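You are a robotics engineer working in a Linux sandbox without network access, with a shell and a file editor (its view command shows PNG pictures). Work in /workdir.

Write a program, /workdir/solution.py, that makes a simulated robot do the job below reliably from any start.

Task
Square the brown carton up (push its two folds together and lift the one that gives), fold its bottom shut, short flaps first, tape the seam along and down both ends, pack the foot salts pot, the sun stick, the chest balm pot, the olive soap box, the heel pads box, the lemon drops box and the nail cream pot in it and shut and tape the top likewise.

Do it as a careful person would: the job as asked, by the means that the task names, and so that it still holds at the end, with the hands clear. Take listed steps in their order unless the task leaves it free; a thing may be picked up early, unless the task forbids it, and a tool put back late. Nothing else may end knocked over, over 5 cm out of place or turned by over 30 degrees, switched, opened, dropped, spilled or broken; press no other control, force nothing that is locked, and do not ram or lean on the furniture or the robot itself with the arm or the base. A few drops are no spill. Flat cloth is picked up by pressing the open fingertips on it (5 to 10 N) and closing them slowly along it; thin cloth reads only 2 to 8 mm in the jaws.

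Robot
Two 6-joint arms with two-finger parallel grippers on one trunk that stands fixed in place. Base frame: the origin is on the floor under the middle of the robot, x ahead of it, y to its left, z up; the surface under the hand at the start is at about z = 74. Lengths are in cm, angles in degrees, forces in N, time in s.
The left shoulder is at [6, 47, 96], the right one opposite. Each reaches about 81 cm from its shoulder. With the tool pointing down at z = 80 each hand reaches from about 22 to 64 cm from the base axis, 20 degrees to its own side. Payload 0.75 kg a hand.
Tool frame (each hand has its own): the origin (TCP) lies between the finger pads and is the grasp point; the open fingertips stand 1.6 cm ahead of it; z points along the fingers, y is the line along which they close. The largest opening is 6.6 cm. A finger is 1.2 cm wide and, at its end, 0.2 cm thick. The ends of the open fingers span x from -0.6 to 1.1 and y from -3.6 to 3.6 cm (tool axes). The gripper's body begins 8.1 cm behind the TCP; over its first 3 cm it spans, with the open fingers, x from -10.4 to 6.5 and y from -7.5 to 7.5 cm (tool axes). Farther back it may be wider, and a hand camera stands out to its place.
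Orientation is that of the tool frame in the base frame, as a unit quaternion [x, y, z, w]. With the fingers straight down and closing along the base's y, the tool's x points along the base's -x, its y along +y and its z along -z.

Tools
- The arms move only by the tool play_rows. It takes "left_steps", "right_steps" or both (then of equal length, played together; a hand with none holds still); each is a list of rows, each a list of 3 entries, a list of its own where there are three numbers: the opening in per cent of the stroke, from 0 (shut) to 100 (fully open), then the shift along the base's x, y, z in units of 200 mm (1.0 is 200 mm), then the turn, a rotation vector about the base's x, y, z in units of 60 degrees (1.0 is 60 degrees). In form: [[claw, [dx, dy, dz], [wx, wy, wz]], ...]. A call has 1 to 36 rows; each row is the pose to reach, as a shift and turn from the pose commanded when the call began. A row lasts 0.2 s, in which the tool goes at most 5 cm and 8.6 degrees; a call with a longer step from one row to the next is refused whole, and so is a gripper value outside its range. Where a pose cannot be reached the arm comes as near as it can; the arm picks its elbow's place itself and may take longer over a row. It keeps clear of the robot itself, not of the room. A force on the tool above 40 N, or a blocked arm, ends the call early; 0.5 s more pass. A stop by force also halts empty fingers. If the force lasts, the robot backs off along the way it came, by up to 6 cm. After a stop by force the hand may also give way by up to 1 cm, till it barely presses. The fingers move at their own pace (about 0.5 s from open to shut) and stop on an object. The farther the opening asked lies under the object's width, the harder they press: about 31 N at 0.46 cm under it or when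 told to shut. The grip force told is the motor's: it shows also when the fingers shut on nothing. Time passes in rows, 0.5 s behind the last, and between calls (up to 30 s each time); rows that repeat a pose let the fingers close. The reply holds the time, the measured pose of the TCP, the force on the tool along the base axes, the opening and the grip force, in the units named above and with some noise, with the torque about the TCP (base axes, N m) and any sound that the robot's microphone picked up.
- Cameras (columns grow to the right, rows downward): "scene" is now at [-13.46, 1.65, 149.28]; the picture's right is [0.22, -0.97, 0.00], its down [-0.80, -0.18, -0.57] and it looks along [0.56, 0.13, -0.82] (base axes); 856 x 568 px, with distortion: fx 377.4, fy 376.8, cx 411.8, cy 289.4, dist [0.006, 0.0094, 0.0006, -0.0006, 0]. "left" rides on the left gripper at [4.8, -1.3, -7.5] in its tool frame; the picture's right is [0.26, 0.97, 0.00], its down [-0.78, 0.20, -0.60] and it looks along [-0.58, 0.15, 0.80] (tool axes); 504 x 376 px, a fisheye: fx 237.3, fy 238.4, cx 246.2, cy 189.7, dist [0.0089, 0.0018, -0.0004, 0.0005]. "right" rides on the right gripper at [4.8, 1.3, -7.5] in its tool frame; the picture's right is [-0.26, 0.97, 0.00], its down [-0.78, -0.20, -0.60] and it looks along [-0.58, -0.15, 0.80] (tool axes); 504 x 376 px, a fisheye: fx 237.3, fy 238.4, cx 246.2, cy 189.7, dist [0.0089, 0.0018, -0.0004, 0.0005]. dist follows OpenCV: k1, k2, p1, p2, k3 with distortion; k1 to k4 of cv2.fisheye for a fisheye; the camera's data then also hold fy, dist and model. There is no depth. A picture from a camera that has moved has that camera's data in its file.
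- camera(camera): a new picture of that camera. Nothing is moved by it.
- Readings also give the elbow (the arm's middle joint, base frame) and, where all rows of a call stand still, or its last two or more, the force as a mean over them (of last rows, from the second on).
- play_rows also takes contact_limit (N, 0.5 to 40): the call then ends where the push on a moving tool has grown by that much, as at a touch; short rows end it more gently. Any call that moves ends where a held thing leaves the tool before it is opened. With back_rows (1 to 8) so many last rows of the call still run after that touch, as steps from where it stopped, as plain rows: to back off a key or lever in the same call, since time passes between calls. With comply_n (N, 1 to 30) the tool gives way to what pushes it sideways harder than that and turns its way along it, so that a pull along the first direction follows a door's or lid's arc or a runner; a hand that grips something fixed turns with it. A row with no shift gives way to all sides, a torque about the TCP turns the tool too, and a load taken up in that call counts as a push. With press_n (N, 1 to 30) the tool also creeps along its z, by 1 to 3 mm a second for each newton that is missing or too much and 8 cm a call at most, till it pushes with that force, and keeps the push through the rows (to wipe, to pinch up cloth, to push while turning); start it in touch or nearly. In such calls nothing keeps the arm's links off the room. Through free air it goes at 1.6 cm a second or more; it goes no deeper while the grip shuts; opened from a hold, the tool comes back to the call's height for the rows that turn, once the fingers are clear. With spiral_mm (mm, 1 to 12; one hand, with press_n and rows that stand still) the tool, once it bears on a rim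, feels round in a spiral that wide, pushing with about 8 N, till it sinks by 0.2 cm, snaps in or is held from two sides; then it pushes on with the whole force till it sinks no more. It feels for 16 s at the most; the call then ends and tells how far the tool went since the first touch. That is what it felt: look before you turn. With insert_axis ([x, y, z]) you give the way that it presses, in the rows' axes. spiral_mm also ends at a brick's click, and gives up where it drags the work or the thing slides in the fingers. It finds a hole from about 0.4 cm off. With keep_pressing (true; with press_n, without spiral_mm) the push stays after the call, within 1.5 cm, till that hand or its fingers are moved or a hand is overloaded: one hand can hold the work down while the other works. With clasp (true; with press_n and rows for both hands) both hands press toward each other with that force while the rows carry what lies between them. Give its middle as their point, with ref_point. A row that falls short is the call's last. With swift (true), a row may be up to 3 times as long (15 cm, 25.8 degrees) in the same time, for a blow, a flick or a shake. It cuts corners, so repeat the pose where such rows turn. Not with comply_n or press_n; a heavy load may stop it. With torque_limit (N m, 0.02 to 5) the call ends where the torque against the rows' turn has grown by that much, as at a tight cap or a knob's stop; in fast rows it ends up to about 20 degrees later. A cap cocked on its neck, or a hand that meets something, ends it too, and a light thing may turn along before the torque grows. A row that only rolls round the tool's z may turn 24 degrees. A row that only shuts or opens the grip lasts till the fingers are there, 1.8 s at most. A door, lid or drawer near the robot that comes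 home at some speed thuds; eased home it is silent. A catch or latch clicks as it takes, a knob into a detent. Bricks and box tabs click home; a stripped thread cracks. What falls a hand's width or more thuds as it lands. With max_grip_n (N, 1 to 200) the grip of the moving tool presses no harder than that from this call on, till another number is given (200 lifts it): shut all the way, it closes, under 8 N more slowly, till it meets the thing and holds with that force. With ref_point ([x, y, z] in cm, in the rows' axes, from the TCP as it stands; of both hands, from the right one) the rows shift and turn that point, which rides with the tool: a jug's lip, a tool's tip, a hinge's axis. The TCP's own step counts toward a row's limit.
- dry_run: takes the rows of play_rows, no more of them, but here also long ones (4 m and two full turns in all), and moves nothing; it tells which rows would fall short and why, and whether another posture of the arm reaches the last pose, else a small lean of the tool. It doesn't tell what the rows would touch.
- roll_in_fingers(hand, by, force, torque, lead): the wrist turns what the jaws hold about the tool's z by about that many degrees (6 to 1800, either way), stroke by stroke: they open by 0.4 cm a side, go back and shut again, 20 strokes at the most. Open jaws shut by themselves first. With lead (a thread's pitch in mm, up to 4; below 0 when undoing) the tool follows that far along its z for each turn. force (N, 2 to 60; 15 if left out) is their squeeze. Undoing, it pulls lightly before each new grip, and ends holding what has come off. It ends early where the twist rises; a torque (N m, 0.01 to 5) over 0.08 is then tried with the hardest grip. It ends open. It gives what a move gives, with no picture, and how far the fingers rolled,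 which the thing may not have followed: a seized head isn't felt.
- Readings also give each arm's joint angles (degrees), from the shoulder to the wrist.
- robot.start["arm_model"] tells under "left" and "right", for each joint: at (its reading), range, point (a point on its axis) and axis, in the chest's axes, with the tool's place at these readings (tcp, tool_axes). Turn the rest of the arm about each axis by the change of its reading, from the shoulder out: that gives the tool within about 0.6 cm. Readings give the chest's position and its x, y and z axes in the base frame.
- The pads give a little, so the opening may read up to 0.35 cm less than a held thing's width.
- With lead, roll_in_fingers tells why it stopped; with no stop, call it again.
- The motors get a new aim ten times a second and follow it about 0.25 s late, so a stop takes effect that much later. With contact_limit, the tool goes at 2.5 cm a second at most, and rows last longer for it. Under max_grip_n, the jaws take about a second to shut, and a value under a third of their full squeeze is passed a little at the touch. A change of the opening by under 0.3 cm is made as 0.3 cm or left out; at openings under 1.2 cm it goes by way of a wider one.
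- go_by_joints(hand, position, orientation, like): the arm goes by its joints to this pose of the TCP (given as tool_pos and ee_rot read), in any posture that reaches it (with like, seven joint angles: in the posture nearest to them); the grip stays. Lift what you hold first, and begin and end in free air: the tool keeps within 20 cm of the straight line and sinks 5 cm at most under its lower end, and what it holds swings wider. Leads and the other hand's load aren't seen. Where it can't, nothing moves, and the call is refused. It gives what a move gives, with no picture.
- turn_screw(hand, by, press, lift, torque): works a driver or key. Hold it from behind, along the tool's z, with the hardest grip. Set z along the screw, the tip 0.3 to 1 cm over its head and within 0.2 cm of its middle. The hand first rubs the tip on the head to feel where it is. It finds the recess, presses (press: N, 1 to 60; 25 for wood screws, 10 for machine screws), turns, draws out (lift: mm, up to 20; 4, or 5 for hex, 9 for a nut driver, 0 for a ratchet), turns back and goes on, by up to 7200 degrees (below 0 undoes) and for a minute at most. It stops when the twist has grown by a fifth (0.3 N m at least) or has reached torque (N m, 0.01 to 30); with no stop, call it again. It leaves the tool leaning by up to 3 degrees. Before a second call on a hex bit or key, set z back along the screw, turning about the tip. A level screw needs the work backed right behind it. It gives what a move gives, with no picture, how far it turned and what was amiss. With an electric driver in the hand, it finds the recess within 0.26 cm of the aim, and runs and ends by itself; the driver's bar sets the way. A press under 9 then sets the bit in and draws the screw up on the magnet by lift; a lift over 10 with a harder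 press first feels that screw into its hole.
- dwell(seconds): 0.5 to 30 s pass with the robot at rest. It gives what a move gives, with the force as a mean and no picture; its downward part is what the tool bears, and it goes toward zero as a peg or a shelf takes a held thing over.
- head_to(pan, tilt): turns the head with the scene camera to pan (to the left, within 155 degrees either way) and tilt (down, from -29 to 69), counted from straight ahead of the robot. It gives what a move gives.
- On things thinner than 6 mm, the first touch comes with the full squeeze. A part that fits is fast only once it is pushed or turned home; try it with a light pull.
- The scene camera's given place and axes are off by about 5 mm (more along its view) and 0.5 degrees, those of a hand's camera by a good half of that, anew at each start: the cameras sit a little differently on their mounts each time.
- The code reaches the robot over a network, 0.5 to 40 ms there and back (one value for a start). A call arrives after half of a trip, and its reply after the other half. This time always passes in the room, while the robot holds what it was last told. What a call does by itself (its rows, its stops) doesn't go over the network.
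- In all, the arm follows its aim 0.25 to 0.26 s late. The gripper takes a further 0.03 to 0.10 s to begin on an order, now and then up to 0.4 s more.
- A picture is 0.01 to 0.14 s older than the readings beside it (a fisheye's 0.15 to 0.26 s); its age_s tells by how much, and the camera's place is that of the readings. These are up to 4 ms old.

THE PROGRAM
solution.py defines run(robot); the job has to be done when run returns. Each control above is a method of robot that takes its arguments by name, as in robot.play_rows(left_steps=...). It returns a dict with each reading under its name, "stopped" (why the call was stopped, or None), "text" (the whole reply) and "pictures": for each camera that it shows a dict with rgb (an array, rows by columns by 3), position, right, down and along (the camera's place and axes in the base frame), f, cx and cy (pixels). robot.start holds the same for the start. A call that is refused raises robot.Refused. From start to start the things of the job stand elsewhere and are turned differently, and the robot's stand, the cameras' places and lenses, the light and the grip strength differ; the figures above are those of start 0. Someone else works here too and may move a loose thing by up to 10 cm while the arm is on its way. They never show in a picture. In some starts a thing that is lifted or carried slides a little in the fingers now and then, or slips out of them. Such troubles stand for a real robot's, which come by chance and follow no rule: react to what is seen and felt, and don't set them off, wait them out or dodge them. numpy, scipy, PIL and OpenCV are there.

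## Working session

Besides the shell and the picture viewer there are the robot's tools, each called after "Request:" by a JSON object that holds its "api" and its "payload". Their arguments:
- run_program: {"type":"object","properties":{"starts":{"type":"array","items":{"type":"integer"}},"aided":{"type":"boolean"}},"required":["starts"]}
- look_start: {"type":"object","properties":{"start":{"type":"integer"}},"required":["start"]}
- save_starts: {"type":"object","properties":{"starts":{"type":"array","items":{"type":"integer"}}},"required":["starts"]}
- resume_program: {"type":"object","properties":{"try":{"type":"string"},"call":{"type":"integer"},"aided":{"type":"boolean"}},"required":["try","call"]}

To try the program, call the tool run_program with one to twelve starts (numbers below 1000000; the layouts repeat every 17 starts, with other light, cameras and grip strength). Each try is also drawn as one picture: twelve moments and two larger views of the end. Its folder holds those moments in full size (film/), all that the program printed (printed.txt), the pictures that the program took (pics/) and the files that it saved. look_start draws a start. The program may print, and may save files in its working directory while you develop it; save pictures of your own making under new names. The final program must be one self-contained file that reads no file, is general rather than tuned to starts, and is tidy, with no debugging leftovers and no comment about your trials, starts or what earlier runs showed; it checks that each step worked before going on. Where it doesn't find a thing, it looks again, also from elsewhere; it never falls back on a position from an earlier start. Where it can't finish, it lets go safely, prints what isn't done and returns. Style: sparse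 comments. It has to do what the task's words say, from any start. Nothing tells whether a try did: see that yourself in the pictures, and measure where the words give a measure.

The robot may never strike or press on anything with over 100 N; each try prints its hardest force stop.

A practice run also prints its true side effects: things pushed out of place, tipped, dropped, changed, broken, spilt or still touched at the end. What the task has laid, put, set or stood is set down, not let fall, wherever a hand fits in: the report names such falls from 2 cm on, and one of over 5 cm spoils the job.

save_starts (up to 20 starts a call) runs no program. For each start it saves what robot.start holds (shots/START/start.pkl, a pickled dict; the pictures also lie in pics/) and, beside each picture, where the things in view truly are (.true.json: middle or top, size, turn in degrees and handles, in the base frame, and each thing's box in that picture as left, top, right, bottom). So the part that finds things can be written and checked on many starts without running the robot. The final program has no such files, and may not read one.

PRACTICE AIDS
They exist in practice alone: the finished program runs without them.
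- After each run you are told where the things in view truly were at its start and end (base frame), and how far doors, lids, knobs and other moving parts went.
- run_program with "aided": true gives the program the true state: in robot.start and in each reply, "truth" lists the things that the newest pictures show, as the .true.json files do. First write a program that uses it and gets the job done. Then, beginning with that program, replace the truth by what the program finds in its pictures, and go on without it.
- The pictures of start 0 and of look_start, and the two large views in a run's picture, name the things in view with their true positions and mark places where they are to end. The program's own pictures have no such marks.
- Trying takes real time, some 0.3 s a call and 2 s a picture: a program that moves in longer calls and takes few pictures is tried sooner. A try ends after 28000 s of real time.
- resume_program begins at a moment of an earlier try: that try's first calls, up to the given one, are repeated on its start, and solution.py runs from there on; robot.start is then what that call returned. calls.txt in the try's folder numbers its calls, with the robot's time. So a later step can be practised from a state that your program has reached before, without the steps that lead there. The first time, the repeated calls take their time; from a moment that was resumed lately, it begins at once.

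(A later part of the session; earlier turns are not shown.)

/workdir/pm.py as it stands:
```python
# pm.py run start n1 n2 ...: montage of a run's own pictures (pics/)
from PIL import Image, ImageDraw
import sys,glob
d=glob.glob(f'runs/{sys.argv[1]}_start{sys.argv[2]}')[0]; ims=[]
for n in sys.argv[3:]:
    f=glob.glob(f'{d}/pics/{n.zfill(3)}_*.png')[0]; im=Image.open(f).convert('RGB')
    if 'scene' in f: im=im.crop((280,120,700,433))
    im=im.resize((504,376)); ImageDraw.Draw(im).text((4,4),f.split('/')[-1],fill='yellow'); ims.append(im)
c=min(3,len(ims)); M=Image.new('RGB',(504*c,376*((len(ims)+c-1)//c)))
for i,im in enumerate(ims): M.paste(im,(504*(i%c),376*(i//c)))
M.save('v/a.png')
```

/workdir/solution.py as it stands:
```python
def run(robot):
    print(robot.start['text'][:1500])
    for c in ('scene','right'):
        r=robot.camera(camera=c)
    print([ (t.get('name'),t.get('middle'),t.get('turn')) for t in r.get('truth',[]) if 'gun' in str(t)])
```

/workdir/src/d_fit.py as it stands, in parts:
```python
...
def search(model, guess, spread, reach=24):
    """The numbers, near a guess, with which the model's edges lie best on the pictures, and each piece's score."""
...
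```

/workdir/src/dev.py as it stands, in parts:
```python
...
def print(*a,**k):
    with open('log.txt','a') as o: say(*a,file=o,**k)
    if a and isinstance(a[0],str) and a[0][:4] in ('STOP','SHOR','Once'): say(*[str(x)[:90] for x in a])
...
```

Request:
{"api": "resume_program", "payload": {"try": "118_start32", "call": 375}}

```text
start 32: the program ran to its end; ended at 634 s after 2 calls; force stops 0; side effects: pk carton back bottom is still touched; picture: runs/119_start32/film.png
truly, at the start (base frame, cm): foot salts pot middle [58.1, 13.4, 78.6], turned 45.0 degrees; brown carton inside top [37.1, 8.5, 82.7], turned -87.0 degrees; sun stick middle [54.0, -19.0, 78.8], turned -73.0 degrees; chest balm pot middle [56.1, 28.3, 77.0], turned 117.0 degrees; olive soap box middle [32.4, 35.1, 78.6], turned -33.0 degrees; heel pads box middle [50.7, -25.6, 78.4], turned -128.0 degrees; lemon drops box middle [30.8, -24.6, 77.9], turned 125.0 degrees; nail cream pot middle [37.9, 29.1, 77.4], turned -82.0 degrees; brown carton back bottom flap middle [33.4, -6.7, 76.0], turned to 0.0 degrees (shut 90.0, open 0.0); brown carton back wall middle [42.3, -6.2, 76.0], turned to 178.0 degrees (shut 90.0, open 0.0); packing board middle [41.9, 1.3, 74.4], turned -87.0 degrees; brown carton back top flap middle [51.2, -5.7, 76.0], turned to 0.0 degrees (shut 90.0, open 0.0); brown carton front bottom flap middle [32.7, 8.3, 75.1], turned to 0.0 degrees (shut 90.0, open 0.0); brown carton left bottom flap middle [32.9, 11.8, 75.7], turned to 0.0 degrees (shut 90.0, open 0.0); brown carton left wall middle [41.3, 12.3, 75.7], turned to 2.0 degrees (shut 90.0, open 0.0); brown carton front top flap middle [50.4, 9.2, 75.1], turned to 0.0 degrees (shut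 90.0, open 0.0)
truly, at the end (base frame, cm): brown carton middle [30.7, -17.4, 87.5], turned -51.0 degrees; foot salts pot middle [53.0, 43.8, 78.6], turned 122.0 degrees; brown carton inside top [36.6, -12.6, 92.0], turned -51.0 degrees; sun stick middle [53.8, -49.7, 77.9], turned -164.0 degrees; chest balm pot middle [45.1, 43.4, 77.0], turned -138.0 degrees; olive soap box middle [32.4, 35.1, 78.6], turned -33.0 degrees; heel pads box middle [45.7, -50.0, 77.5], turned -180.0 degrees; lemon drops box middle [37.6, -50.6, 77.0], turned 45.0 degrees; nail cream pot middle [36.8, 43.2, 77.4], turned -9.0 degrees; brown carton back bottom flap middle [39.6, -10.0, 92.6], turned to 90.3 degrees (shut 90.0, open 0.0); brown carton back wall middle [42.5, -7.6, 87.5], turned to 89.5 degrees (shut 90.0, open 0.0); brown carton left bottom flap middle [32.0, -6.8, 92.2], turned to 90.0 degrees (shut 90.0, open 0.0); brown carton front bottom flap middle [33.7, -15.0, 92.6], turned to 90.3 degrees (shut 90.0, open 0.0); brown carton right bottom flap middle [41.2, -18.3, 92.2], turned to 90.0 degrees (shut 90.0, open 0.0); brown carton left wall middle [29.6, -3.8, 87.5], turned to 90.5 degrees (shut 90.0, open 0.0); brown carton back top flap middle [42.5, -7.7, 78.7], turned to 0.8 degrees (shut 90.0, open 0.0)
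truly, parts that move: brown carton back bottom flap turns from 90 (shut) to 0 (open) degrees: 0 at the start, -8.7 to 90.3 on the way, 90.3 at the end; brown carton back wall turns from 90 (shut) to 0 (open) degrees: 178 at the start, 45 to 178 on the way, 89.5 at the end; brown carton back top flap turns from 90 (shut) to 0 (open) degrees: 0 at the start, -0.5 to 4.3 on the way, 0.8 at the end; brown carton front bottom flap turns from 90 (shut) to 0 (open) degrees: 0 at the start, -2.4 to 90.3 on the way, 90.3 at the end; brown carton left bottom flap turns from 90 (shut) to 0 (open) degrees: 0 at the start, 0 to 111.6 on the way, 90 at the end; brown carton left wall turns from 90 (shut) to 0 (open) degrees: 2 at the start, 2 to 135 on the way, 90.5 at the end; brown carton front top flap turns from 90 (shut) to 0 (open) degrees: 0 at the start, -3.3 to 2.2 on the way, 0.4 at the end; brown carton left top flap turns from 90 (shut) to 0 (open) degrees: 0 at the start, 0 to 0 on the way, -0 at the end
time_s: 633.8
left_tool_pos: [39.74, -8.3, 92.4]
left_ee_rot: [-0.52, 0.646, -0.35, -0.436]
left_ft_force: [-1.0, 1.2, 1.4]
left_wrist_torque: [0.03, -0.04, 0.12]
left_opening: 0.0
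left_grip_force: 22.6
left_joint angles: [44.6, 46.2, 0.0, 68.5, 80.4, 52.7, 75.0]
left_elbow: [24.3, 28.91, 112.51]
right_tool_pos: [46.93, -28.04, 110.15]
right_ee_rot: [-0.494, 0.77, 0.129, 0.382]
right_ft_force: [0.8, 1.1, -0.4]
right_wrist_torque: [-0.08, -0.14, -0.1]
right_opening: 0.0
right_grip_force: 25.9
right_joint angles: [13.3, -6.1, 0.0, 101.5, 36.3, 50.0, -67.1]
right_elbow: [8.7, -46.41, 126.5]
right joints allow a turn about the tool's z of: [240.0, -100.0]
chest position: [-0.01, 0.01, 96.0]
chest axes: [[1.0, 0.0, 0.0001], [0.0, 1.0, -0.0001], [-0.0001, 0.0001, 1.0]]
head pan, tilt: [-0.1, 50.0]
heard: thud
stopped in row 5 (right hand): the held thing left the tool; the commanded pose is now the measured one
[]
```

Request:
{"api": "resume_program", "payload": {"try": "118_start32", "call": 376}}

```text
start 32: the program ran to its end; ended at 638 s after 2 calls; force stops 0; side effects: pk carton back bottom is still touched; pk gun is still touched; picture: runs/120_start32/film.png
truly, at the start (base frame, cm): foot salts pot middle [58.1, 13.4, 78.6], turned 45.0 degrees; brown carton inside top [37.1, 8.5, 82.7], turned -87.0 degrees; sun stick middle [54.0, -19.0, 78.8], turned -73.0 degrees; chest balm pot middle [56.1, 28.3, 77.0], turned 117.0 degrees; olive soap box middle [32.4, 35.1, 78.6], turned -33.0 degrees; heel pads box middle [50.7, -25.6, 78.4], turned -128.0 degrees; lemon drops box middle [30.8, -24.6, 77.9], turned 125.0 degrees; nail cream pot middle [37.9, 29.1, 77.4], turned -82.0 degrees; brown carton back bottom flap middle [33.4, -6.7, 76.0], turned to 0.0 degrees (shut 90.0, open 0.0); brown carton back wall middle [42.3, -6.2, 76.0], turned to 178.0 degrees (shut 90.0, open 0.0); packing board middle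 [41.9, 1.3, 74.4], turned -87.0 degrees; brown carton back top flap middle [51.2, -5.7, 76.0], turned to 0.0 degrees (shut 90.0, open 0.0); brown carton front bottom flap middle [32.7, 8.3, 75.1], turned to 0.0 degrees (shut 90.0, open 0.0); brown carton left bottom flap middle [32.9, 11.8, 75.7], turned to 0.0 degrees (shut 90.0, open 0.0); brown carton left wall middle [41.3, 12.3, 75.7], turned to 2.0 degrees (shut 90.0, open 0.0); brown carton front top flap middle [50.4, 9.2, 75.1], turned to 0.0 degrees (shut 90.0, open 0.0)
truly, at the end (base frame, cm): brown carton middle [30.7, -17.4, 87.5], turned -51.0 degrees; foot salts pot middle [53.0, 43.8, 78.6], turned 122.0 degrees; brown carton inside top [36.6, -12.6, 92.0], turned -51.0 degrees; sun stick middle [53.8, -49.7, 77.9], turned -164.0 degrees; chest balm pot middle [45.1, 43.4, 77.0], turned -138.0 degrees; olive soap box middle [32.4, 35.1, 78.6], turned -33.0 degrees; heel pads box middle [45.7, -50.0, 77.5], turned -180.0 degrees; lemon drops box middle [37.6, -50.6, 77.0], turned 45.0 degrees; nail cream pot middle [36.8, 43.2, 77.4], turned -9.0 degrees; brown carton back bottom flap middle [39.6, -10.0, 92.6], turned to 90.3 degrees (shut 90.0, open 0.0); brown carton back wall middle [42.5, -7.6, 87.5], turned to 89.5 degrees (shut 90.0, open 0.0); red tape gun middle [43.1, -29.9, 95.0], turned -26.0 degrees; brown carton left bottom flap middle [32.0, -6.7, 92.2], turned to 90.0 degrees (shut 90.0, open 0.0); brown carton front bottom flap middle [33.6, -15.0, 92.6], turned to 90.3 degrees (shut 90.0, open 0.0); brown carton right bottom flap middle [41.2, -18.2, 92.2], turned to 90.0 degrees (shut 90.0, open 0.0); brown carton left wall middle [29.6, -3.8, 87.5], turned to 90.5 degrees (shut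 90.0, open 0.0)
truly, parts that move: brown carton back bottom flap turns from 90 (shut) to 0 (open) degrees: 0 at the start, 0 to 90.3 on the way, 90.3 at the end; brown carton back wall turns from 90 (shut) to 0 (open) degrees: 178 at the start, 89.5 to 178 on the way, 89.5 at the end; brown carton back top flap turns from 90 (shut) to 0 (open) degrees: 0 at the start, 0 to 0 on the way, 0 at the end; brown carton front bottom flap turns from 90 (shut) to 0 (open) degrees: 0 at the start, 0 to 90.3 on the way, 90.3 at the end; brown carton left bottom flap turns from 90 (shut) to 0 (open) degrees: 0 at the start, 0 to 90 on the way, 90 at the end; brown carton left wall turns from 90 (shut) to 0 (open) degrees: 2 at the start, 2 to 90.5 on the way, 90.5 at the end; brown carton front top flap turns from 90 (shut) to 0 (open) degrees: 0 at the start, 0 to 0 on the way, 0 at the end; brown carton right bottom flap turns from 90 (shut) to 0 (open) degrees: 90 at the start, 90 to 90 on the way, 90 at the end
time_s: 637.6
left_tool_pos: [39.76, -8.29, 92.38]
left_ee_rot: [-0.52, 0.646, -0.35, -0.436]
left_ft_force: [0.2, -1.0, 26.8]
left_mean force: [0.43, -0.53, 27.08]
left_wrist_torque: [0.27, 0.23, -0.03]
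left_opening: 0.0
left_grip_force: 23.3
left_joint angles: [44.6, 46.2, 0.0, 68.6, 80.4, 52.8, 74.9]
left_elbow: [24.38, 28.88, 112.5]
right_tool_pos: [40.44, -30.63, 100.04]
right_ee_rot: [0.95, -0.203, -0.228, -0.056]
right_ft_force: [-6.4, -2.5, -5.5]
right_mean force: [-5.64, -1.75, -4.83]
right_wrist_torque: [0.04, 0.12, -0.01]
right_opening: 2.18
right_grip_force: 32.5
right_joint angles: [16.2, 17.8, 0.0, 81.7, 18.2, 100.8, -139.5]
right_elbow: [20.19, -42.88, 122.79]
right joints allow a turn about the tool's z of: [310.0, -30.0]
chest position: [-0.03, -0.0, 96.0]
chest axes: [[1.0, 0.0, 0.0003], [0.0, 1.0, 0.0], [-0.0003, 0.0, 1.0]]
head pan, tilt: [-0.1, 50.0]
[]
```

```bash
cd /workdir && cp old/solution_118.py solution.py && cat src/dev.py | head -70 && cat e2.py | head -60 && grep -c "" runs/1[01]*/printed.txt | awk -F: '$2>100' | wc -l && grep -H "left the tool" runs/*/printed.txt | cut -c1-230 | tail -60
```

```text
import pickle, base64, zlib
np.set_printoptions(precision=2, suppress=True, linewidth=160)
def fm(v, n=1): return '(' + ','.join(f'{x:.{n}f}' for x in v) + ')'
say=print
def print(*a,**k):
    with open('log.txt','a') as o: say(*a,file=o,**k)
    if a and isinstance(a[0],str) and a[0][:4] in ('STOP','SHOR','Once'): say(*[str(x)[:90] for x in a])
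class Spy:
    """dev wrapper: keeps the newest truth, logs everything"""
    def __init__(s, robot): s.merge = None; s._r = robot; s.start = robot.start; s.Refused = robot.Refused; s.T = {}; s.last = robot.start; s.n = CALL0; s.tag = ''; s.note(robot.start)
    def note(s, r):
        if r.get('truth'): s.T = {t['name'].replace('brown carton ', ''): t for t in r['truth']}
        if s.merge is not None and r.get('truth'): s.merge.update(s.T)
        if 'time_s' in r: s.last = r
    def __getattr__(s, k):
        f = getattr(s._r, k)
        def g(**a):
            r = f(**a); s.n += 1; s.note(r)
            if r.get('stopped'): print('STOP', s.n, r['stopped'][:150])
            for key in r:
                if 'reach' in key: print('SHORT', s.n, key[:10], r[key])
            if k == 'camera':
                c = r['pictures'][a['camera']]
                with open('shots.pkl', 'ab') as o: pickle.dump((s.n, s.tag, a['camera'], {**c, 'rgb': cv2.imencode('.png', c['rgb'])[1]}, r.get('truth'), {k: v for k, v in s.last.items() if k not in ('pictures', 'text', 'truth')}), o)
            return r
        return g
def flatten(o,seen):
    if isinstance(o,(Spy,View)): return None
    if isinstance(o,tuple) and hasattr(o,'_fields'): return ('#T',type(o).__name__,[flatten(x,seen) for x in o])
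    if type(o).__name__ in globals() and hasattr(o,'__dict__') and not isinstance(o,np.ndarray):
        if id(o) in seen: return ('#R',id(o))
        seen.add(id(o)); return ('#O',type(o).__name__,id(o),{k:flatten(v,seen) for k,v in o.__dict__.items() if not callable(v)})
    if isinstance(o,dict): return {k:flatten(v,seen) for k,v in o.items()}
    if isinstance(o,(list,tuple)): return type(o)(flatten(x,seen) for x in o)
    return o
def unflatten(o,seen):
    if isinstance(o,tuple) and o and isinstance(o[0],str) and o[0][:1]=='#':
        if o[0]=='#T': return globals()[o[1]](*[unflatten(x,seen) for x in o[2]])
        if o[0]=='#R': return seen[o[1]]
        x=seen[o[2]]=object.__new__(globals()[o[1]]); x.__dict__.update({k:unflatten(v,seen) for k,v in o[3].items()}); return x
    if isinstance(o,dict): return {k:unflatten(v,seen) for k,v in o.items()}
    if isinstance(o,(list,tuple)): return type(o)(unflatten(x,seen) for x in o)
    return o
def save(j,name): pickle.dump((j.body.robot.n,flatten(j,set())),open(f'ck_{name}.pkl','wb'))
def restore(blob,robot):
    j=unflatten(pickle.loads(zlib.decompress(base64.b64decode(blob)))[1],{}); j.body.robot=robot; return j
def flaps(b):
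    return ' '.join(f"{''.join(w[0] for w in n.split()[:2])}={t['now']:.0f}" for n, t in sorted(b.robot.T.items()) if 'flap' in n)
def tbox(b, end='bottom'):
    T = b.robot.T; P = {k: vec(*T[f'{k} {end} flap']['pivot']) for k in ('left', 'right', 'front', 'back') if f'{k} {end} flap' in T}
    if 'left' in P and 'right' in P: c = (P['left'] + P['right']) / 2; n = unit((P['left'] - P['right']) * vec(1, 1, 0))
    else: c = (P['front'] + P['back']) / 2 - .4 * Z; n = unit(np.cross(Z, P['back'] - P['front']))
    return c, n * np.sign(n @ vec(-.5, 1, 0))
def guntrue(b):
    t = b.robot.T['red tape gun']; h = vec(*t['handles'][0]); d = unit(vec(*t['centre']) - h)
    w = unit(np.cross(d, -b.right.pose.R[:, 1])); u = turn(-10.2 * w) @ d; G = np.column_stack([u, np.cross(w, u), w])
    return h + 23.5 * u - 3.3 * G[:, 1], G
END='bottom'
def tcart(T):
    """true state from the truth list: walls and flaps"""
    s=''
    for n in ('left wall','right wall'):
        if n in T: s=f"a={T[n]['now']:.0f}"; break
    else:
        if 'back wall' in T: s=f"a={180-T['back wall']['now']:.0f}"
    s+=' '+' '.join(f"{''.join(w[0] for w in n.split()[:2])}={t['now']:.0f}" for n,t in sorted(T.items()) if 'flap' in n and (abs(t['now'])>1.5 or END in n))
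    if 'brown carton' in T: t=T['brown carton']; s+=f" C{t['centre']} y{t['yaw']} t{t['tilt']}"
    return s
def dev(j,tag,cam='scene'):
    r=j.body.robot; r.tag=tag; r.camera(camera=cam)
def run(robot):
    global END,JOB
    robot=Spy(robot); j=restore(STATE,robot) if STATE else Job(robot); JOB=j; S=j.stages(); j.stage=getattr(j,'stage',0)
    for k,v in vars(Job(robot)).items(): vars(j).setdefault(k,v)
    for it in j.items: vars(it).setdefault('lost_at',None)
    try:
        while j.stage<min(len(S),UNTIL):
            END='top' if j.stage>4 else 'bottom'; print('==',S[j.stage][0]); t=j.do(S[j.stage][1])
            if t: raise t
            j.stage+=1; save(j,f's{j.stage}')
    except Exception as e:
        import traceback; print(traceback.format_exc()); say('FAILED',j.stage,repr(e),[f.name for f in traceback.extract_tb(e.__traceback__)][1:])
    say('stage',j.stage,'call',robot.n,f'cpu {time.process_time():.0f}')
0
runs/012_start3/printed.txt:STOP stopped in row 7 (right hand): the held thing left the tool; the commanded pose is now the
runs/059_start3/printed.txt:STOP 305 stopped in row 1 (left hand): the held thing left the tool; the commanded pose i
runs/059_start3/printed.txt:STOP 319 stopped in row 1 (right hand): the held thing left the tool; the commanded pose 
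runs/081_start2/printed.txt:STOP 405 stopped in row 28 (left hand): the held thing left the tool; the commanded pose 
runs/086_start2/printed.txt:STOP 523 stopped in row 3 (right hand): the held thing left the tool; the commanded pose is now the measured one
runs/087_start2/printed.txt:STOP 526 stopped in row 3 (right hand): the held thing left the tool; the commanded pose is now the measured one
runs/090_start2/printed.txt:STOP 611 stopped in row 28 (left hand): the held thing left the tool; the commanded pose is now the measured one
runs/100_start0/printed.txt:STOP 965 stopped in row 3 (right hand): the held thing left the tool; the commanded pose is now the
runs/102_start4/printed.txt:STOP 503 stopped in row 1 (right hand): the held thing left the tool; the commanded pose is now the
runs/102_start6/printed.txt:STOP 844 stopped in row 3 (right hand): the held thing left the tool; the commanded pose is now the
runs/102_start6/printed.txt:STOP 992 stopped in row 3 (right hand): the held thing left the tool; the commanded pose is now the
runs/107_start10/printed.txt:STOP 68 stopped in row 3 (left hand): the held thing left the tool; the commanded pose is now the 
runs/107_start10/printed.txt:STOP 385 stopped in row 13 (right hand): the held thing left the tool; the commanded pose is now th
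runs/107_start13/printed.txt:STOP 110 stopped in row 6 (right hand): the held thing left the tool; the commanded pose is now the
runs/107_start13/printed.txt:STOP 137 stopped in row 3 (right hand): the held thing left the tool; the commanded pose is now the
runs/109_start0/printed.txt:STOP 74 stopped in row 4 (right hand): the held thing left the tool; the commanded pose is now the
runs/109_start13/printed.txt:STOP 531 stopped in row 3 (right hand): the held thing left the tool; the commanded pose is now the
runs/113_start18/printed.txt:STOP 156 stopped in row 3 (left hand): the held thing left the tool; the commanded pose is now the 
runs/116_start25/printed.txt:STOP 580 stopped in row 11 (right hand): the held thing left the tool; the commanded pose is now th
runs/117_start28/printed.txt:STOP 713 stopped in row 4 (right hand): the held thing left the tool; the commanded pose is now the
runs/117_start28/printed.txt:STOP 736 stopped in row 6 (right hand): the held thing left the tool; the commanded pose is now the
runs/117_start29/printed.txt:STOP 667 stopped in row 3 (left hand): the held thing left the tool; the commanded pose is now the 
runs/117_start30/printed.txt:STOP 709 stopped in row 3 (left hand): the held thing left the tool; the commanded pose is now the 
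runs/119_start32/printed.txt:stopped in row 5 (right hand): the held thing left the tool; the commanded pose is now the measured one
```

```bash
cd /workdir && for s in 35 33; do ls runs/118_start$s/pics | grep png | sort -n | tr '\n' ' ' | sed 's/.png//g; s/_scene/s/g; s/_left/l/g; s/_right/r/g'; echo; echo; done; cat runs/118_start35/printed.txt; ls runs/118_start35; sed -n 1,207p src/c_arm.py
```

```text
000l 000r 000s 009s 012l 016l 019l 023l 026l 030l 034l 040r 044r 047r 051r 054r 058r 062r 071s 074r 079r 088r 100l 105l 115s 118l 124l 132l 142l 148l 155l 166r 171r 180r 191l 196l 202l 211l 216l 223l 234r 240r 246r 255s 256s 263s 277s 278l 279r 293s 294l 295r 313s 314l 315r 333s 334l 335r 347s 348l 349r 366s 367l 373s 374l 382s 383r 387s 388r 395s 422s 423l 424r 425s 428l 431r 453s 454l 455r 468s 469l 470r 484s 485l 486r 492l 499l 513r 520r 521s 529r 536l 543l 556r 563r 564s 573r 579r 586r 587s 596r 601r 609r 610s 618r 625l 632l 646r 653r 654s 663r 671l 677l 690r 698r 699s 707r 712r 719r 720s 734s 737r 740r 744r 751r 752s 761r 776s 777l 778r 793s 794l 801s 802l 810s 811r 815s 816r 819s 820r 829s 854s 855l 856r 857s 860l 863r 

000l 000r 000s 009s 012l 016l 019l 023l 026l 030l 034l 040r 044r 047r 051r 054r 058r 062r 071s 075r 076r 080r 091r 105l 111l 117l 126l 140r 145r 153r 162r 168r 176r 187l 191l 198l 206l 212l 219l 230r 235r 241r 250s 251s 258s 272s 273l 274r 291s 292l 293r 308s 309l 310r 323s 324l 325r 337s 338l 339r 351s 352l 353r 370s 371l 378s 379l 387s 388r 393s 394r 402s 426s 427l 428r 429s 432l 435r 456s 457l 458r 470s 471l 472r 486s 487l 488r 495r 503r 504s 511r 518l 524l 538r 545r 546s 555r 560r 570s 573r 577r 583r 594r 601r 602s 610r 615r 621r 622s 631r 639l 646l 660r 667r 668s 677r 685l 691l 704r 712r 713s 721r 726r 733r 734s 741r 756s 757l 758r 774s 775l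 781s 782l 790s 791r 795s 796r 805s 829s 830l 831r 832s 835l 838r 

Once more: the hand missed the chest balm pot.
Once more: the sun stick met something on its way down.
The carton is packed, shut and taped.
calls.txt
film
film.png
pics
printed.txt
solution.py


# ---------------------------------------------------------------- arms

LOW = vec(-175, -104, 14, -175, -105, -175)
HIGH = vec(175, 70, 178, 175, 126, 175)
FRICTION = vec(.13, .66, .38, .15, .18, .2)
STIFFNESS = np.radians(vec(80, 220, 220, 55, 125, 9))
STROKE = 6.59
SPEED, SPIN = 3.5, 7.5
STRAIGHT_WRIST = 9
PICTURE_AGE = .3


def forward(side, q):
    """Tool position, tool axes and the six joints' axes and places."""
    k = -SIDE[side]
    R0 = rz(k * q[0])
    R1 = R0 @ ry(q[1])
    R2 = R1 @ ry(q[2])
    R3 = R2 @ rz(k * q[3])
    R5 = R3 @ ry(q[4]) @ rz(k * q[5])
    shoulder = vec(6, -47 * k, 96)
    elbow = shoulder + R1 @ (5.955, 0, 30)
    wrist = elbow + 30 * R2[:, 2]
    axes = np.array([k * Z, R0[:, 1], R0[:, 1], k * R2[:, 2], R3[:, 1], k * R5[:, 2]])
    return wrist + 20 * R5[:, 2], R5, axes, np.array([shoulder, shoulder, elbow, wrist, wrist, wrist])


def inverse(side, p, R):
    """The joint angles that reach a pose, with the wrist bent either way."""
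    w = p - 20 * R[:, 2] - vec(6, 47 * SIDE[side], 96)
    upper, fore = 30.585, 30.0
    c = (w @ w - upper ** 2 - fore ** 2) / (2 * upper * fore)
    if c > 1:
        return []
    bend = math.degrees(math.acos(max(-1, c)))
    q0 = atan(w[1], w[0])
    q1 = atan(math.hypot(w[0], w[1]), w[2]) - atan(fore * sin(bend), upper + fore * cos(bend)) - 11.22
    q2 = bend + 11.22
    M = (rz(q0) @ ry(q1 + q2)).T @ R
    q3, q4, q5 = atan(M[1, 2], M[0, 2]), atan(math.hypot(M[0, 2], M[1, 2]), M[2, 2]), atan(M[2, 1], -M[2, 0])
    k = -SIDE[side]
    return [vec(k * q0, q1, q2, k * q3 + flip, sign * q4, k * q5 + flip) for sign, flip in ((1, 0), (-1, 180))]


def room(q):
    return min((q - LOW).min(), (HIGH - q).min())


def between(a, b, t):
    push = None
    if a.push is not None or b.push is not None:
        f0, f1 = (np.zeros(3) if e.push is None else e.push[0] for e in (a, b))
        push = f0 + (f1 - f0) * t, (b.push or a.push)[1]
    return Pose(a.p + (b.p - a.p) * t, turn(turn_of(b.R @ a.R.T) * t) @ a.R, b.grip, push)


def pushing(pose):
    return 0 if pose.push is None else np.linalg.norm(pose.push[0])


def steps_between(a, b, speed=SPEED, spin=SPIN):
    return max(1, math.ceil(max(np.linalg.norm(b.p - a.p) / speed, np.linalg.norm(turn_of(b.R @ a.R.T)) / spin) - 1e-6))


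def filled(way):
    return [between(a, b, t) for a, b in zip(way, way[1:]) for t in np.linspace(0, 1, steps_between(a, b) + 1)[1:]]


class Arm:
    """One arm. Poses are true ones; commands lead them by the sag, friction and push that the soft joints need."""

    def __init__(self, side, reading):
        self.side, self.sign = side, SIDE[side]
        self.offset, self.mount, self.bias = np.zeros((3, 6))
        self.empty()
        self.read(reading)
        self.grip = self.opening
        self.restart()

    def empty(self):
        self.load, self.span, self.holds = None, 0, np.zeros((0, 4))

    def read(self, reading):
        self.joints = np.delete(vec(*reading[self.side + '_joint angles']), 2)
        self.opening = reading[self.side + '_opening']

    def restart(self):
        self.sent = Pose(*forward(self.side, self.joints - self.sag(self.joints))[:2])
        self.q, self.aim, self.slip, self.adrift = self.joints, self.pose, np.zeros(6), True

    def pose_at(self, q):
        return Pose(*forward(self.side, q + self.offset)[:2])

    @property
    def pose(self):
        return self.pose_at(self.joints)

    @property
    def tip(self):
        return self.pose.p + TIP * self.pose.R[:, 2]

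    def postures(self, pose, least=0):
        return [q for q in (wrap(q - self.offset) for q in inverse(self.side, pose.p, pose.R)) if room(q) > least]

    def posture(self, pose, near, least=0):
        return min(self.postures(pose, least), key=lambda q: np.abs(q - near).max(), default=None)

    def follow(self, q, way):
        """The postures along poses that come after q, and how far they stay from the joints' ends and from a flip."""
        postures, least = [q], room(q)
        for pose in filled([self.pose_at(q), *way]):
            following = self.posture(pose, q, -180)
            if following is None or following[4] * q[4] < 0:
                return postures, -99
            least, q = min(least, room(following), 45 - np.abs(following - q).max()), following
            postures.append(q)
        return postures, least

    def balls(self, q, grip=None):
        p, R, _, places = forward(self.side, q + self.offset)
        forearm = np.column_stack([places[2] + np.outer(np.arange(7) / 7, places[3] - places[2]), [5.3] + [3.8] * 6])
        pose = Pose(p, R)
        return np.vstack([hand_balls(pose, max(self.span, self.grip if grip is None else grip)), forearm, carried(self.holds, pose)])

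    def eye(self, view, joints, errors=None):
        """Where the hand's camera truly was for a view."""
        offset, mount = (self.offset, self.mount) if errors is None else (errors[:6], errors[6:])
        (p0, R0), (p, R) = forward(self.side, joints)[:2], forward(self.side, joints + offset)[:2]
        return p + R @ (R0.T @ (view.p - p0) + mount[:3]), R @ turn(mount[3:]) @ R0.T @ view.R

    def give(self, q, force, point):
        """How far the joints yield to a force on a point of the tool."""
        p, R, axes, places = forward(self.side, q + self.offset)
        return np.cross(axes, p + R @ point - places) @ force / 100 / STIFFNESS

    def sag(self, q):
        sag = self.bias + vec(0, .026 * (q[1] - 8), .25, 0, 0, 0)
        return sag if self.load is None else sag + self.give(q, -self.load[0] * Z, self.load[1])

    def command(self, pose):
        q = self.posture(pose, self.q, -3)
        self.slip = np.clip(self.slip + (q - self.q) / .25, -1, 1)
        self.q, self.aim = q, pose
        if pose.grip is not None:
            self.grip = pose.grip
        lead = FRICTION * self.slip - self.sag(q)
        if pose.push is not None:
            lead += self.give(q, *pose.push)
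        return Pose(*forward(self.side, q + lead)[:2], self.grip)

    def learn(self):
        """In free air: takes the error that is left into the bias, and returns it in cm."""
        error = self.joints - self.q
        if np.abs(error).max() < 6:
            self.bias = self.bias + error
            self.slip = np.where(np.abs(error) > .15, -np.sign(error), self.slip)
        return np.linalg.norm(self.pose.p - self.aim.p)


class Body:
    def __init__(self, robot):
        self.robot = robot
        self.arms = {side: Arm(side, robot.start) for side in SIDE}
        self.left, self.right = self.arms['left'], self.arms['right']
        self.head = np.zeros(6)
        self.furniture = furniture(0)
        self.things, self.wood = {}, {}
        self.sounds = []

    def other(self, arm):
        return self.right if arm is self.left else self.left

    def obstacles(self, *but):
        return self.furniture + [block for name, block in self.things.items() if name not in but]

    def take(self, reply):
        for arm in self.arms.values():
            arm.read(reply)
            if reply['stopped']:
                arm.restart()
        self.sounds += str(reply.get('heard') or '').replace(',', ' ').split()
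        return not reply['stopped']

    def go(self, speed=SPEED, spin=SPIN, hold=0, options=None, **ways):
        """Moves straight through poses, given for left, right or both. Ways of equal length keep step."""
        ways = {s: [self.arms[s].aim] + ([w] if isinstance(w, Pose) else list(w)) for s, w in ways.items()}
        counts = {s: [max(steps_between(a, b, speed, spin), math.ceil((pushing(b) - pushing(a)) / 3))
                      for a, b in zip(w, w[1:])] for s, w in ways.items()}
        if len({len(w) for w in ways.values()}) == 1:
            counts = dict.fromkeys(ways, np.max(list(counts.values()), 0))
        poses = {s: [between(a, b, (i + 1) / n) if i + 1 < n else b for a, b, n in zip(w, w[1:], counts[s]) for i in range(n)]
                 for s, w in ways.items()}
        for s, way in poses.items():
            for pose in way:
                if not self.arms[s].postures(pose, -3):
                    raise Failed(f'the {s} arm does not reach {pose.p.round()}')
        last = {s: self.arms[s].sent for s in ways}
        rows = []
        for i in range(max(map(len, poses.values())) + hold):
            now = {s: self.arms[s].command(w[min(i, len(w) - 1)]) for s, w in poses.items()}
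            n = max(steps_between(last[s], now[s], 4.9, 8.4) for s in now)
            rows += [{s: between(last[s], now[s], (j + 1) / n) for s in now} for j in range(n)]
            last = now
        return all(self.play(rows[i:i + 36], options or {}) for i in range(0, len(rows), 36))
```

```bash
cd /workdir && python pm.py 118 35 74 79 88 100 105 115 118 124 132 && cp v/a.png v/b.png && python pm.py 118 35 712 719 720 734 737 740 744 751 761
```

```text
(no output)
```

View /workdir/v/a.png

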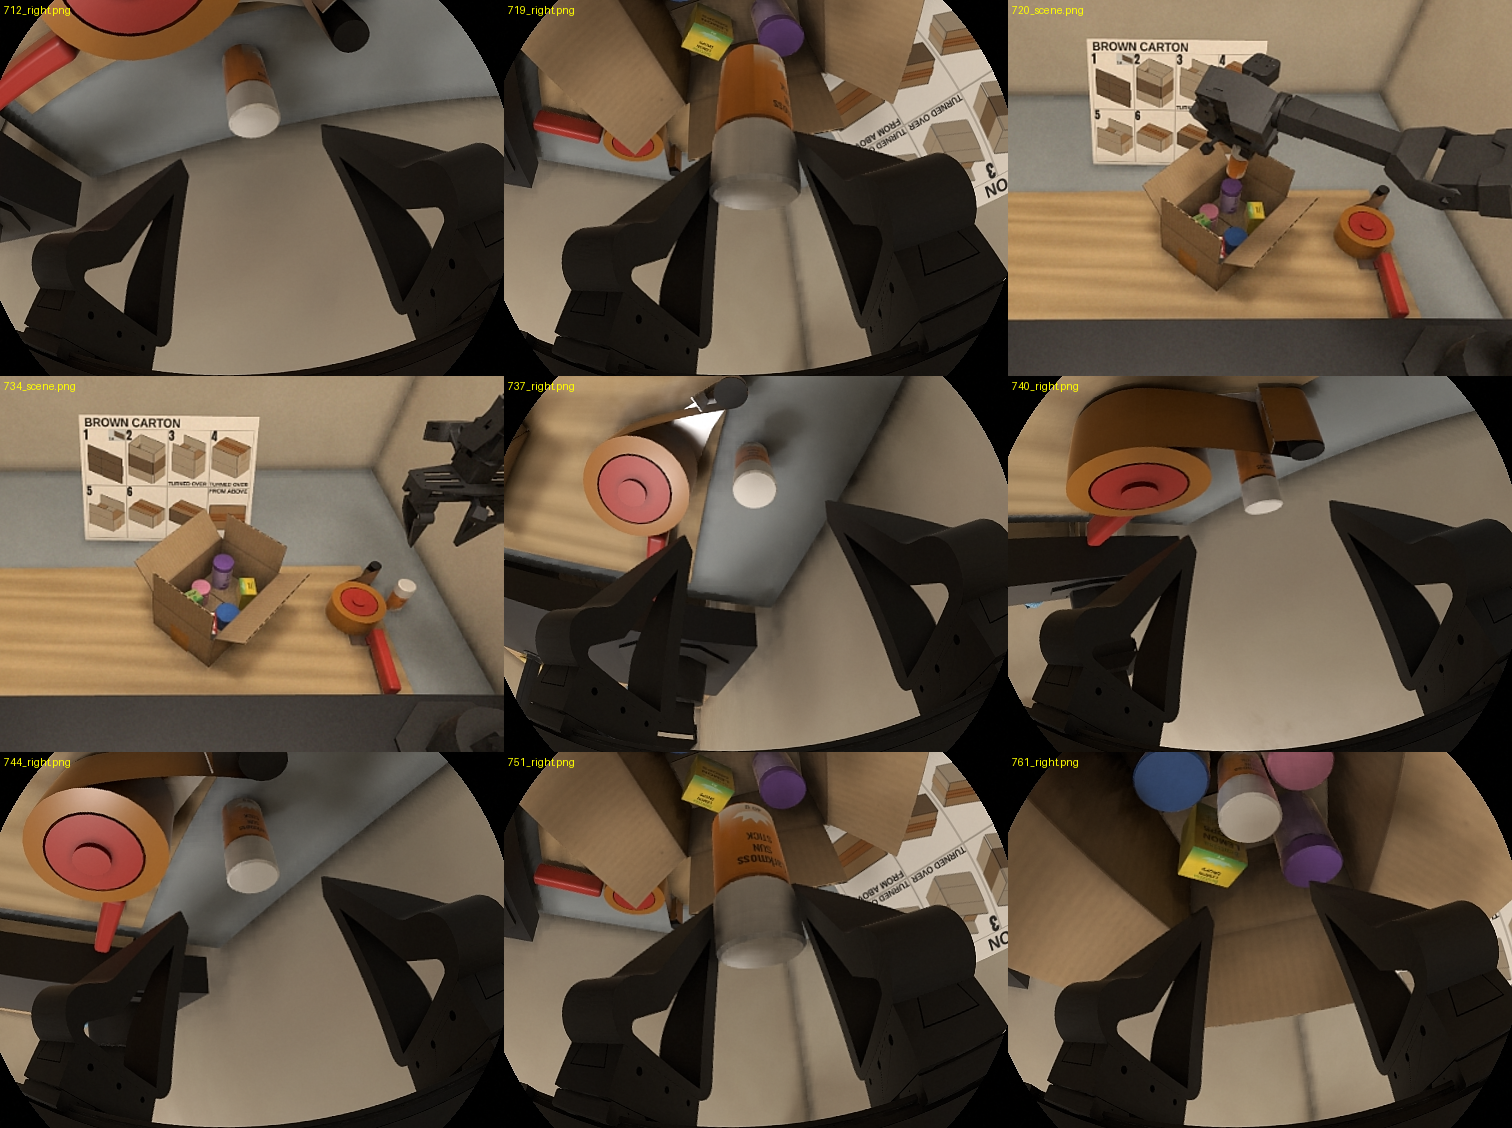

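```bash
cd /workdir && cat > cn.py <<'EOF'
# cn.py run start picA picB: the calls between two pictures
import sys,glob,re
d=f'runs/{sys.argv[1]}_start{sys.argv[2]}'
P=sorted((int(re.search(r'/(\d+)_',f[len(d):])[1]),f.split('/')[-1][:-4]) for f in glob.glob(d+'/pics/*.png'))[3:]
C=[l.split() for l in open(d+'/calls.txt')]; cams=[c for c in C if c[3]=='camera']
assert len(cams)==len(P),(len(cams),len(P))
name={c[0]:p for c,p in zip(cams,P)}; n={p[0]:int(c[0]) for c,p in zip(cams,P)}
a,b=n[int(sys.argv[3])],n[int(sys.argv[4])]
print(' '.join(f"{c[0]}:{c[1]}:{name[c[0]][1] if c[0] in name else c[3][:4]}" for c in C[a-1:b]))
EOF
python cn.py 118 35 719 734; python cn.py 118 35 100 124; cat > peek_sol.py <<'EOF'
def run(robot):
    print(' | '.join(l for l in robot.start['text'].split('\n') if not l.startswith(('chest','head','left_el','right_el','right joints','left joints'))))
    for c in ('scene','right','left'):
        r=robot.camera(camera=c)
EOF
cp peek_sol.py solution.py
```

```text
674:1061.8:719_right 675:1062.2:720_scene 676:1063.8:play 677:1064.5:play 678:1065.2:play 679:1067.5:play 680:1069.8:play 681:1073.5:play 682:1074.2:play 683:1075.8:play 684:1076.5:play 685:1077.4:play 686:1078.5:play 687:1081.7:play 688:1082.4:play 689:1082.7:734_scene
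83:123.8:100_left 84:125.5:play 85:126.2:play 86:126.9:play 87:127.7:play 88:128.1:105_left 89:130.4:play 90:131.2:play 91:135.9:play 92:137.1:play 93:138.4:play 94:141.4:play 95:142.1:play 96:142.4:115_scene 97:147.1:play 98:147.8:play 99:148.1:118_left 100:150.0:play 101:150.7:play 102:151.4:play 103:152.1:play 104:152.4:124_left
```

Request:
{"api": "resume_program", "payload": {"try": "118_start35", "call": 679}}

```text
start 35: the program ran to its end; ended at 1068 s after 3 calls; force stops 1, the hardest at 74 N; side effects: pk stick is still touched; picture: runs/121_start35/film.png
truly, at the start (base frame, cm): foot salts pot middle [54.0, 7.9, 78.6], turned 25.0 degrees; brown carton inside top [33.0, 6.0, 82.7], turned -90.0 degrees; sun stick middle [52.0, -22.6, 78.8], turned -163.0 degrees; chest balm pot middle [62.3, 28.5, 76.1], turned -100.0 degrees; olive soap box middle [37.2, 33.1, 78.6], turned 13.0 degrees; heel pads box middle [65.8, -28.4, 77.5], turned 111.0 degrees; lemon drops box middle [29.6, -23.6, 77.9], turned 28.0 degrees; nail cream pot middle [40.5, 25.3, 77.4], turned 8.0 degrees; brown carton back bottom flap middle [28.6, -9.0, 76.0], turned to 0.0 degrees (shut 90.0, open 0.0); brown carton left wall middle [37.5, 9.5, 75.7], turned to 2.0 degrees (shut 90.0, open 0.0); brown carton left bottom flap middle [29.0, 9.5, 75.7], turned to 0.0 degrees (shut 90.0, open 0.0); brown carton back wall middle [37.5, -9.0, 76.0], turned to 178.0 degrees (shut 90.0, open 0.0); brown carton left top flap middle [46.0, 9.5, 75.7], turned to 0.0 degrees (shut 90.0, open 0.0); brown carton front bottom flap middle [28.6, 6.0, 75.1], turned to 0.0 degrees (shut 90.0, open 0.0); packing board middle [37.5, -1.5, 74.4], turned -90.0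 degrees; brown carton front top flap middle [46.4, 6.0, 75.1], turned to 0.0 degrees (shut 90.0, open 0.0)
truly, at the end (base frame, cm): brown carton middle [46.0, -6.2, 80.1], turned -44.0 degrees; foot salts pot middle [48.7, -14.0, 79.4], turned 142.0 degrees; brown carton inside top [40.8, -11.8, 75.7], turned -44.0 degrees; sun stick middle [43.2, -13.0, 83.9], turned 151.0 degrees; chest balm pot middle [37.7, -14.1, 77.4], turned 116.0 degrees; olive soap box middle [38.7, -6.0, 79.4], turned -59.0 degrees; heel pads box middle [32.9, -9.6, 79.1], turned -2.0 degrees; lemon drops box middle [42.9, -18.7, 78.6], turned 179.0 degrees; nail cream pot middle [43.9, -8.9, 77.7], turned 33.0 degrees; brown carton right top flap middle [48.8, -19.4, 88.6], turned to -0.0 degrees (shut 90.0, open 0.0); brown carton front top flap middle [47.8, -4.3, 88.0], turned to -42.4 degrees (shut 90.0, open 0.0); brown carton right wall middle [48.8, -19.4, 80.1], turned to 90.3 degrees (shut 90.0, open 0.0); brown carton back wall middle [35.4, -17.3, 80.1], turned to 89.7 degrees (shut 90.0, open 0.0); brown carton back top flap middle [33.4, -19.4, 87.7], turned to -49.6 degrees (shut 90.0, open 0.0); brown carton right bottom flap middle [46.1, -16.8, 75.4], turned to 89.8 degrees (shut 90.0, open 0.0); brown carton front bottom flap middle [43.4, -9.0, 75.1], turned to 90.1 degrees (shut 90.0, open 0.0)
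truly, parts that move: brown carton back bottom flap turns from 90 (shut) to 0 (open) degrees: 0 at the start, -7.7 to 90.4 on the way, 90.1 at the end; brown carton left wall turns from 90 (shut) to 0 (open) degrees: 2 at the start, 2 to 135 on the way, 90.3 at the end; brown carton left bottom flap turns from 90 (shut) to 0 (open) degrees: 0 at the start, 0 to 111.3 on the way, 89.8 at the end; brown carton back wall turns from 90 (shut) to 0 (open) degrees: 178 at the start, 45 to 178 on the way, 89.7 at the end; brown carton left top flap turns from 90 (shut) to 0 (open) degrees: 0 at the start, 0 to 0 on the way, 0 at the end; brown carton front bottom flap turns from 90 (shut) to 0 (open) degrees: 0 at the start, -1.4 to 90.3 on the way, 90.1 at the end; brown carton front top flap turns from 90 (shut) to 0 (open) degrees: 0 at the start, -85.8 to 2.1 on the way, -42.4 at the end; brown carton back top flap turns from 90 (shut) to 0 (open) degrees: 0 at the start, -98.1 to 4.3 on the way, -49.6 at the end
time_s: 1067.5 | left_tool_pos: [30.64, 42.44, 107.55] | left_ee_rot: [-0.067, 0.997, 0.045, -0.018] | left_ft_force: [1.5, 0.1, 0.2] | left_wrist_torque: [-0.01, 0.01, 0.03] | left_opening: 6.57 | left_grip_force: 0.0 | left_joint angles: [13.9, -18.3, 0.0, 106.2, -4.3, 95.6, 21.3] | right_tool_pos: [43.02, -12.54, 86.78] | right_ee_rot: [0.308, 0.911, -0.089, 0.259] | right_ft_force: [2.4, 2.0, 12.3] | right_wrist_torque: [-0.12, 0.02, -0.17] | right_opening: 3.5 | right_grip_force: 9.9 | right_joint angles: [54.9, 36.8, 0.0, 78.2, -34.0, 70.2, 105.5] | stops so far: 1, the hardest at 74 N
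```

Request:
{"api": "resume_program", "payload": {"try": "118_start35", "call": 92}}

```text
start 35: the program ran to its end; ended at 137 s after 3 calls; force stops 0; side effects: none; picture: runs/122_start35/film.png
truly, at the start (base frame, cm): foot salts pot middle [54.0, 7.9, 78.6], turned 25.0 degrees; brown carton inside top [33.0, 6.0, 82.7], turned -90.0 degrees; sun stick middle [52.0, -22.6, 78.8], turned -163.0 degrees; chest balm pot middle [62.3, 28.5, 76.1], turned -100.0 degrees; olive soap box middle [37.2, 33.1, 78.6], turned 13.0 degrees; heel pads box middle [65.8, -28.4, 77.5], turned 111.0 degrees; lemon drops box middle [29.6, -23.6, 77.9], turned 28.0 degrees; nail cream pot middle [40.5, 25.3, 77.4], turned 8.0 degrees; brown carton back bottom flap middle [28.6, -9.0, 76.0], turned to 0.0 degrees (shut 90.0, open 0.0); brown carton left wall middle [37.5, 9.5, 75.7], turned to 2.0 degrees (shut 90.0, open 0.0); brown carton left bottom flap middle [29.0, 9.5, 75.7], turned to 0.0 degrees (shut 90.0, open 0.0); brown carton back wall middle [37.5, -9.0, 76.0], turned to 178.0 degrees (shut 90.0, open 0.0); brown carton left top flap middle [46.0, 9.5, 75.7], turned to 0.0 degrees (shut 90.0, open 0.0); brown carton front bottom flap middle [28.6, 6.0, 75.1], turned to 0.0 degrees (shut 90.0, open 0.0); packing board middle [37.5, -1.5, 74.4], turned -90.0 degrees; brown carton front top flap middle [46.4, 6.0, 75.1], turned to 0.0 degrees (shut 90.0, open 0.0)
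truly, at the end (base frame, cm): foot salts pot middle [54.0, 7.9, 78.6], turned 25.0 degrees; brown carton inside top [33.0, 6.0, 82.7], turned -90.0 degrees; sun stick middle [52.0, -22.6, 78.8], turned -163.0 degrees; chest balm pot middle [61.1, 36.5, 76.1], turned -103.0 degrees; olive soap box middle [37.2, 33.1, 78.6], turned 13.0 degrees; heel pads box middle [50.9, -53.4, 77.5], turned 91.0 degrees; lemon drops box middle [29.6, -23.6, 77.9], turned 28.0 degrees; nail cream pot middle [40.5, 25.3, 77.4], turned 8.0 degrees; brown carton left top flap middle [46.0, 9.5, 75.7], turned to 0.0 degrees (shut 90.0, open 0.0); brown carton front top flap middle [46.4, 6.0, 75.1], turned to 0.0 degrees (shut 90.0, open 0.0); brown carton left wall middle [37.5, 9.5, 75.7], turned to 2.0 degrees (shut 90.0, open 0.0); red tape gun middle [38.9, -40.5, 77.8], turned 0.0 degrees; carton leaflet middle [73.3, -2.0, 87.3], turned -92.0 degrees; brown carton left bottom flap middle [29.0, 9.5, 75.7], turned to 0.0 degrees (shut 90.0, open 0.0); packing board middle [37.5, -1.5, 74.4], turned -90.0 degrees; brown carton front bottom flap middle [28.6, 6.0, 75.1], turned to 0.0 degrees (shut 90.0, open 0.0)
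truly, parts that move: brown carton back bottom flap turns from 90 (shut) to 0 (open) degrees: 0 at the start, 0 to 0 on the way, 0 at the end; brown carton left wall turns from 90 (shut) to 0 (open) degrees: 2 at the start, 2 to 2 on the way, 2 at the end; brown carton left bottom flap turns from 90 (shut) to 0 (open) degrees: 0 at the start, 0 to 0 on the way, 0 at the end; brown carton back wall turns from 90 (shut) to 0 (open) degrees: 178 at the start, 178 to 178 on the way, 178 at the end; brown carton left top flap turns from 90 (shut) to 0 (open) degrees: 0 at the start, 0 to 0 on the way, 0 at the end; brown carton front bottom flap turns from 90 (shut) to 0 (open) degrees: 0 at the start, 0 to 0 on the way, 0 at the end; brown carton front top flap turns from 90 (shut) to 0 (open) degrees: 0 at the start, 0 to 0 on the way, 0 at the end; brown carton back top flap turns from 90 (shut) to 0 (open) degrees: 0 at the start, 0 to 0 on the way, 0 at the end
time_s: 137.1 | left_tool_pos: [62.29, 28.14, 76.86] | left_ee_rot: [0.455, 0.885, -0.047, 0.083] | left_ft_force: [0.7, 0.5, 0.5] | left_wrist_torque: [0.0, -0.27, 0.02] | left_opening: 6.57 | left_grip_force: 0.0 | left_joint angles: [16.1, 57.2, 0.0, 53.8, 8.1, 61.0, -41.8] | right_tool_pos: [31.91, -40.82, 107.82] | right_ee_rot: [-0.064, 0.998, -0.013, 0.005] | right_ft_force: [2.1, 1.3, -1.5] | right_wrist_torque: [0.04, -0.12, 0.01] | right_opening: 6.57 | right_grip_force: 0.0 | right_joint angles: [14.5, -17.7, 0.0, 105.0, -1.5, 92.4, 7.0]
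```

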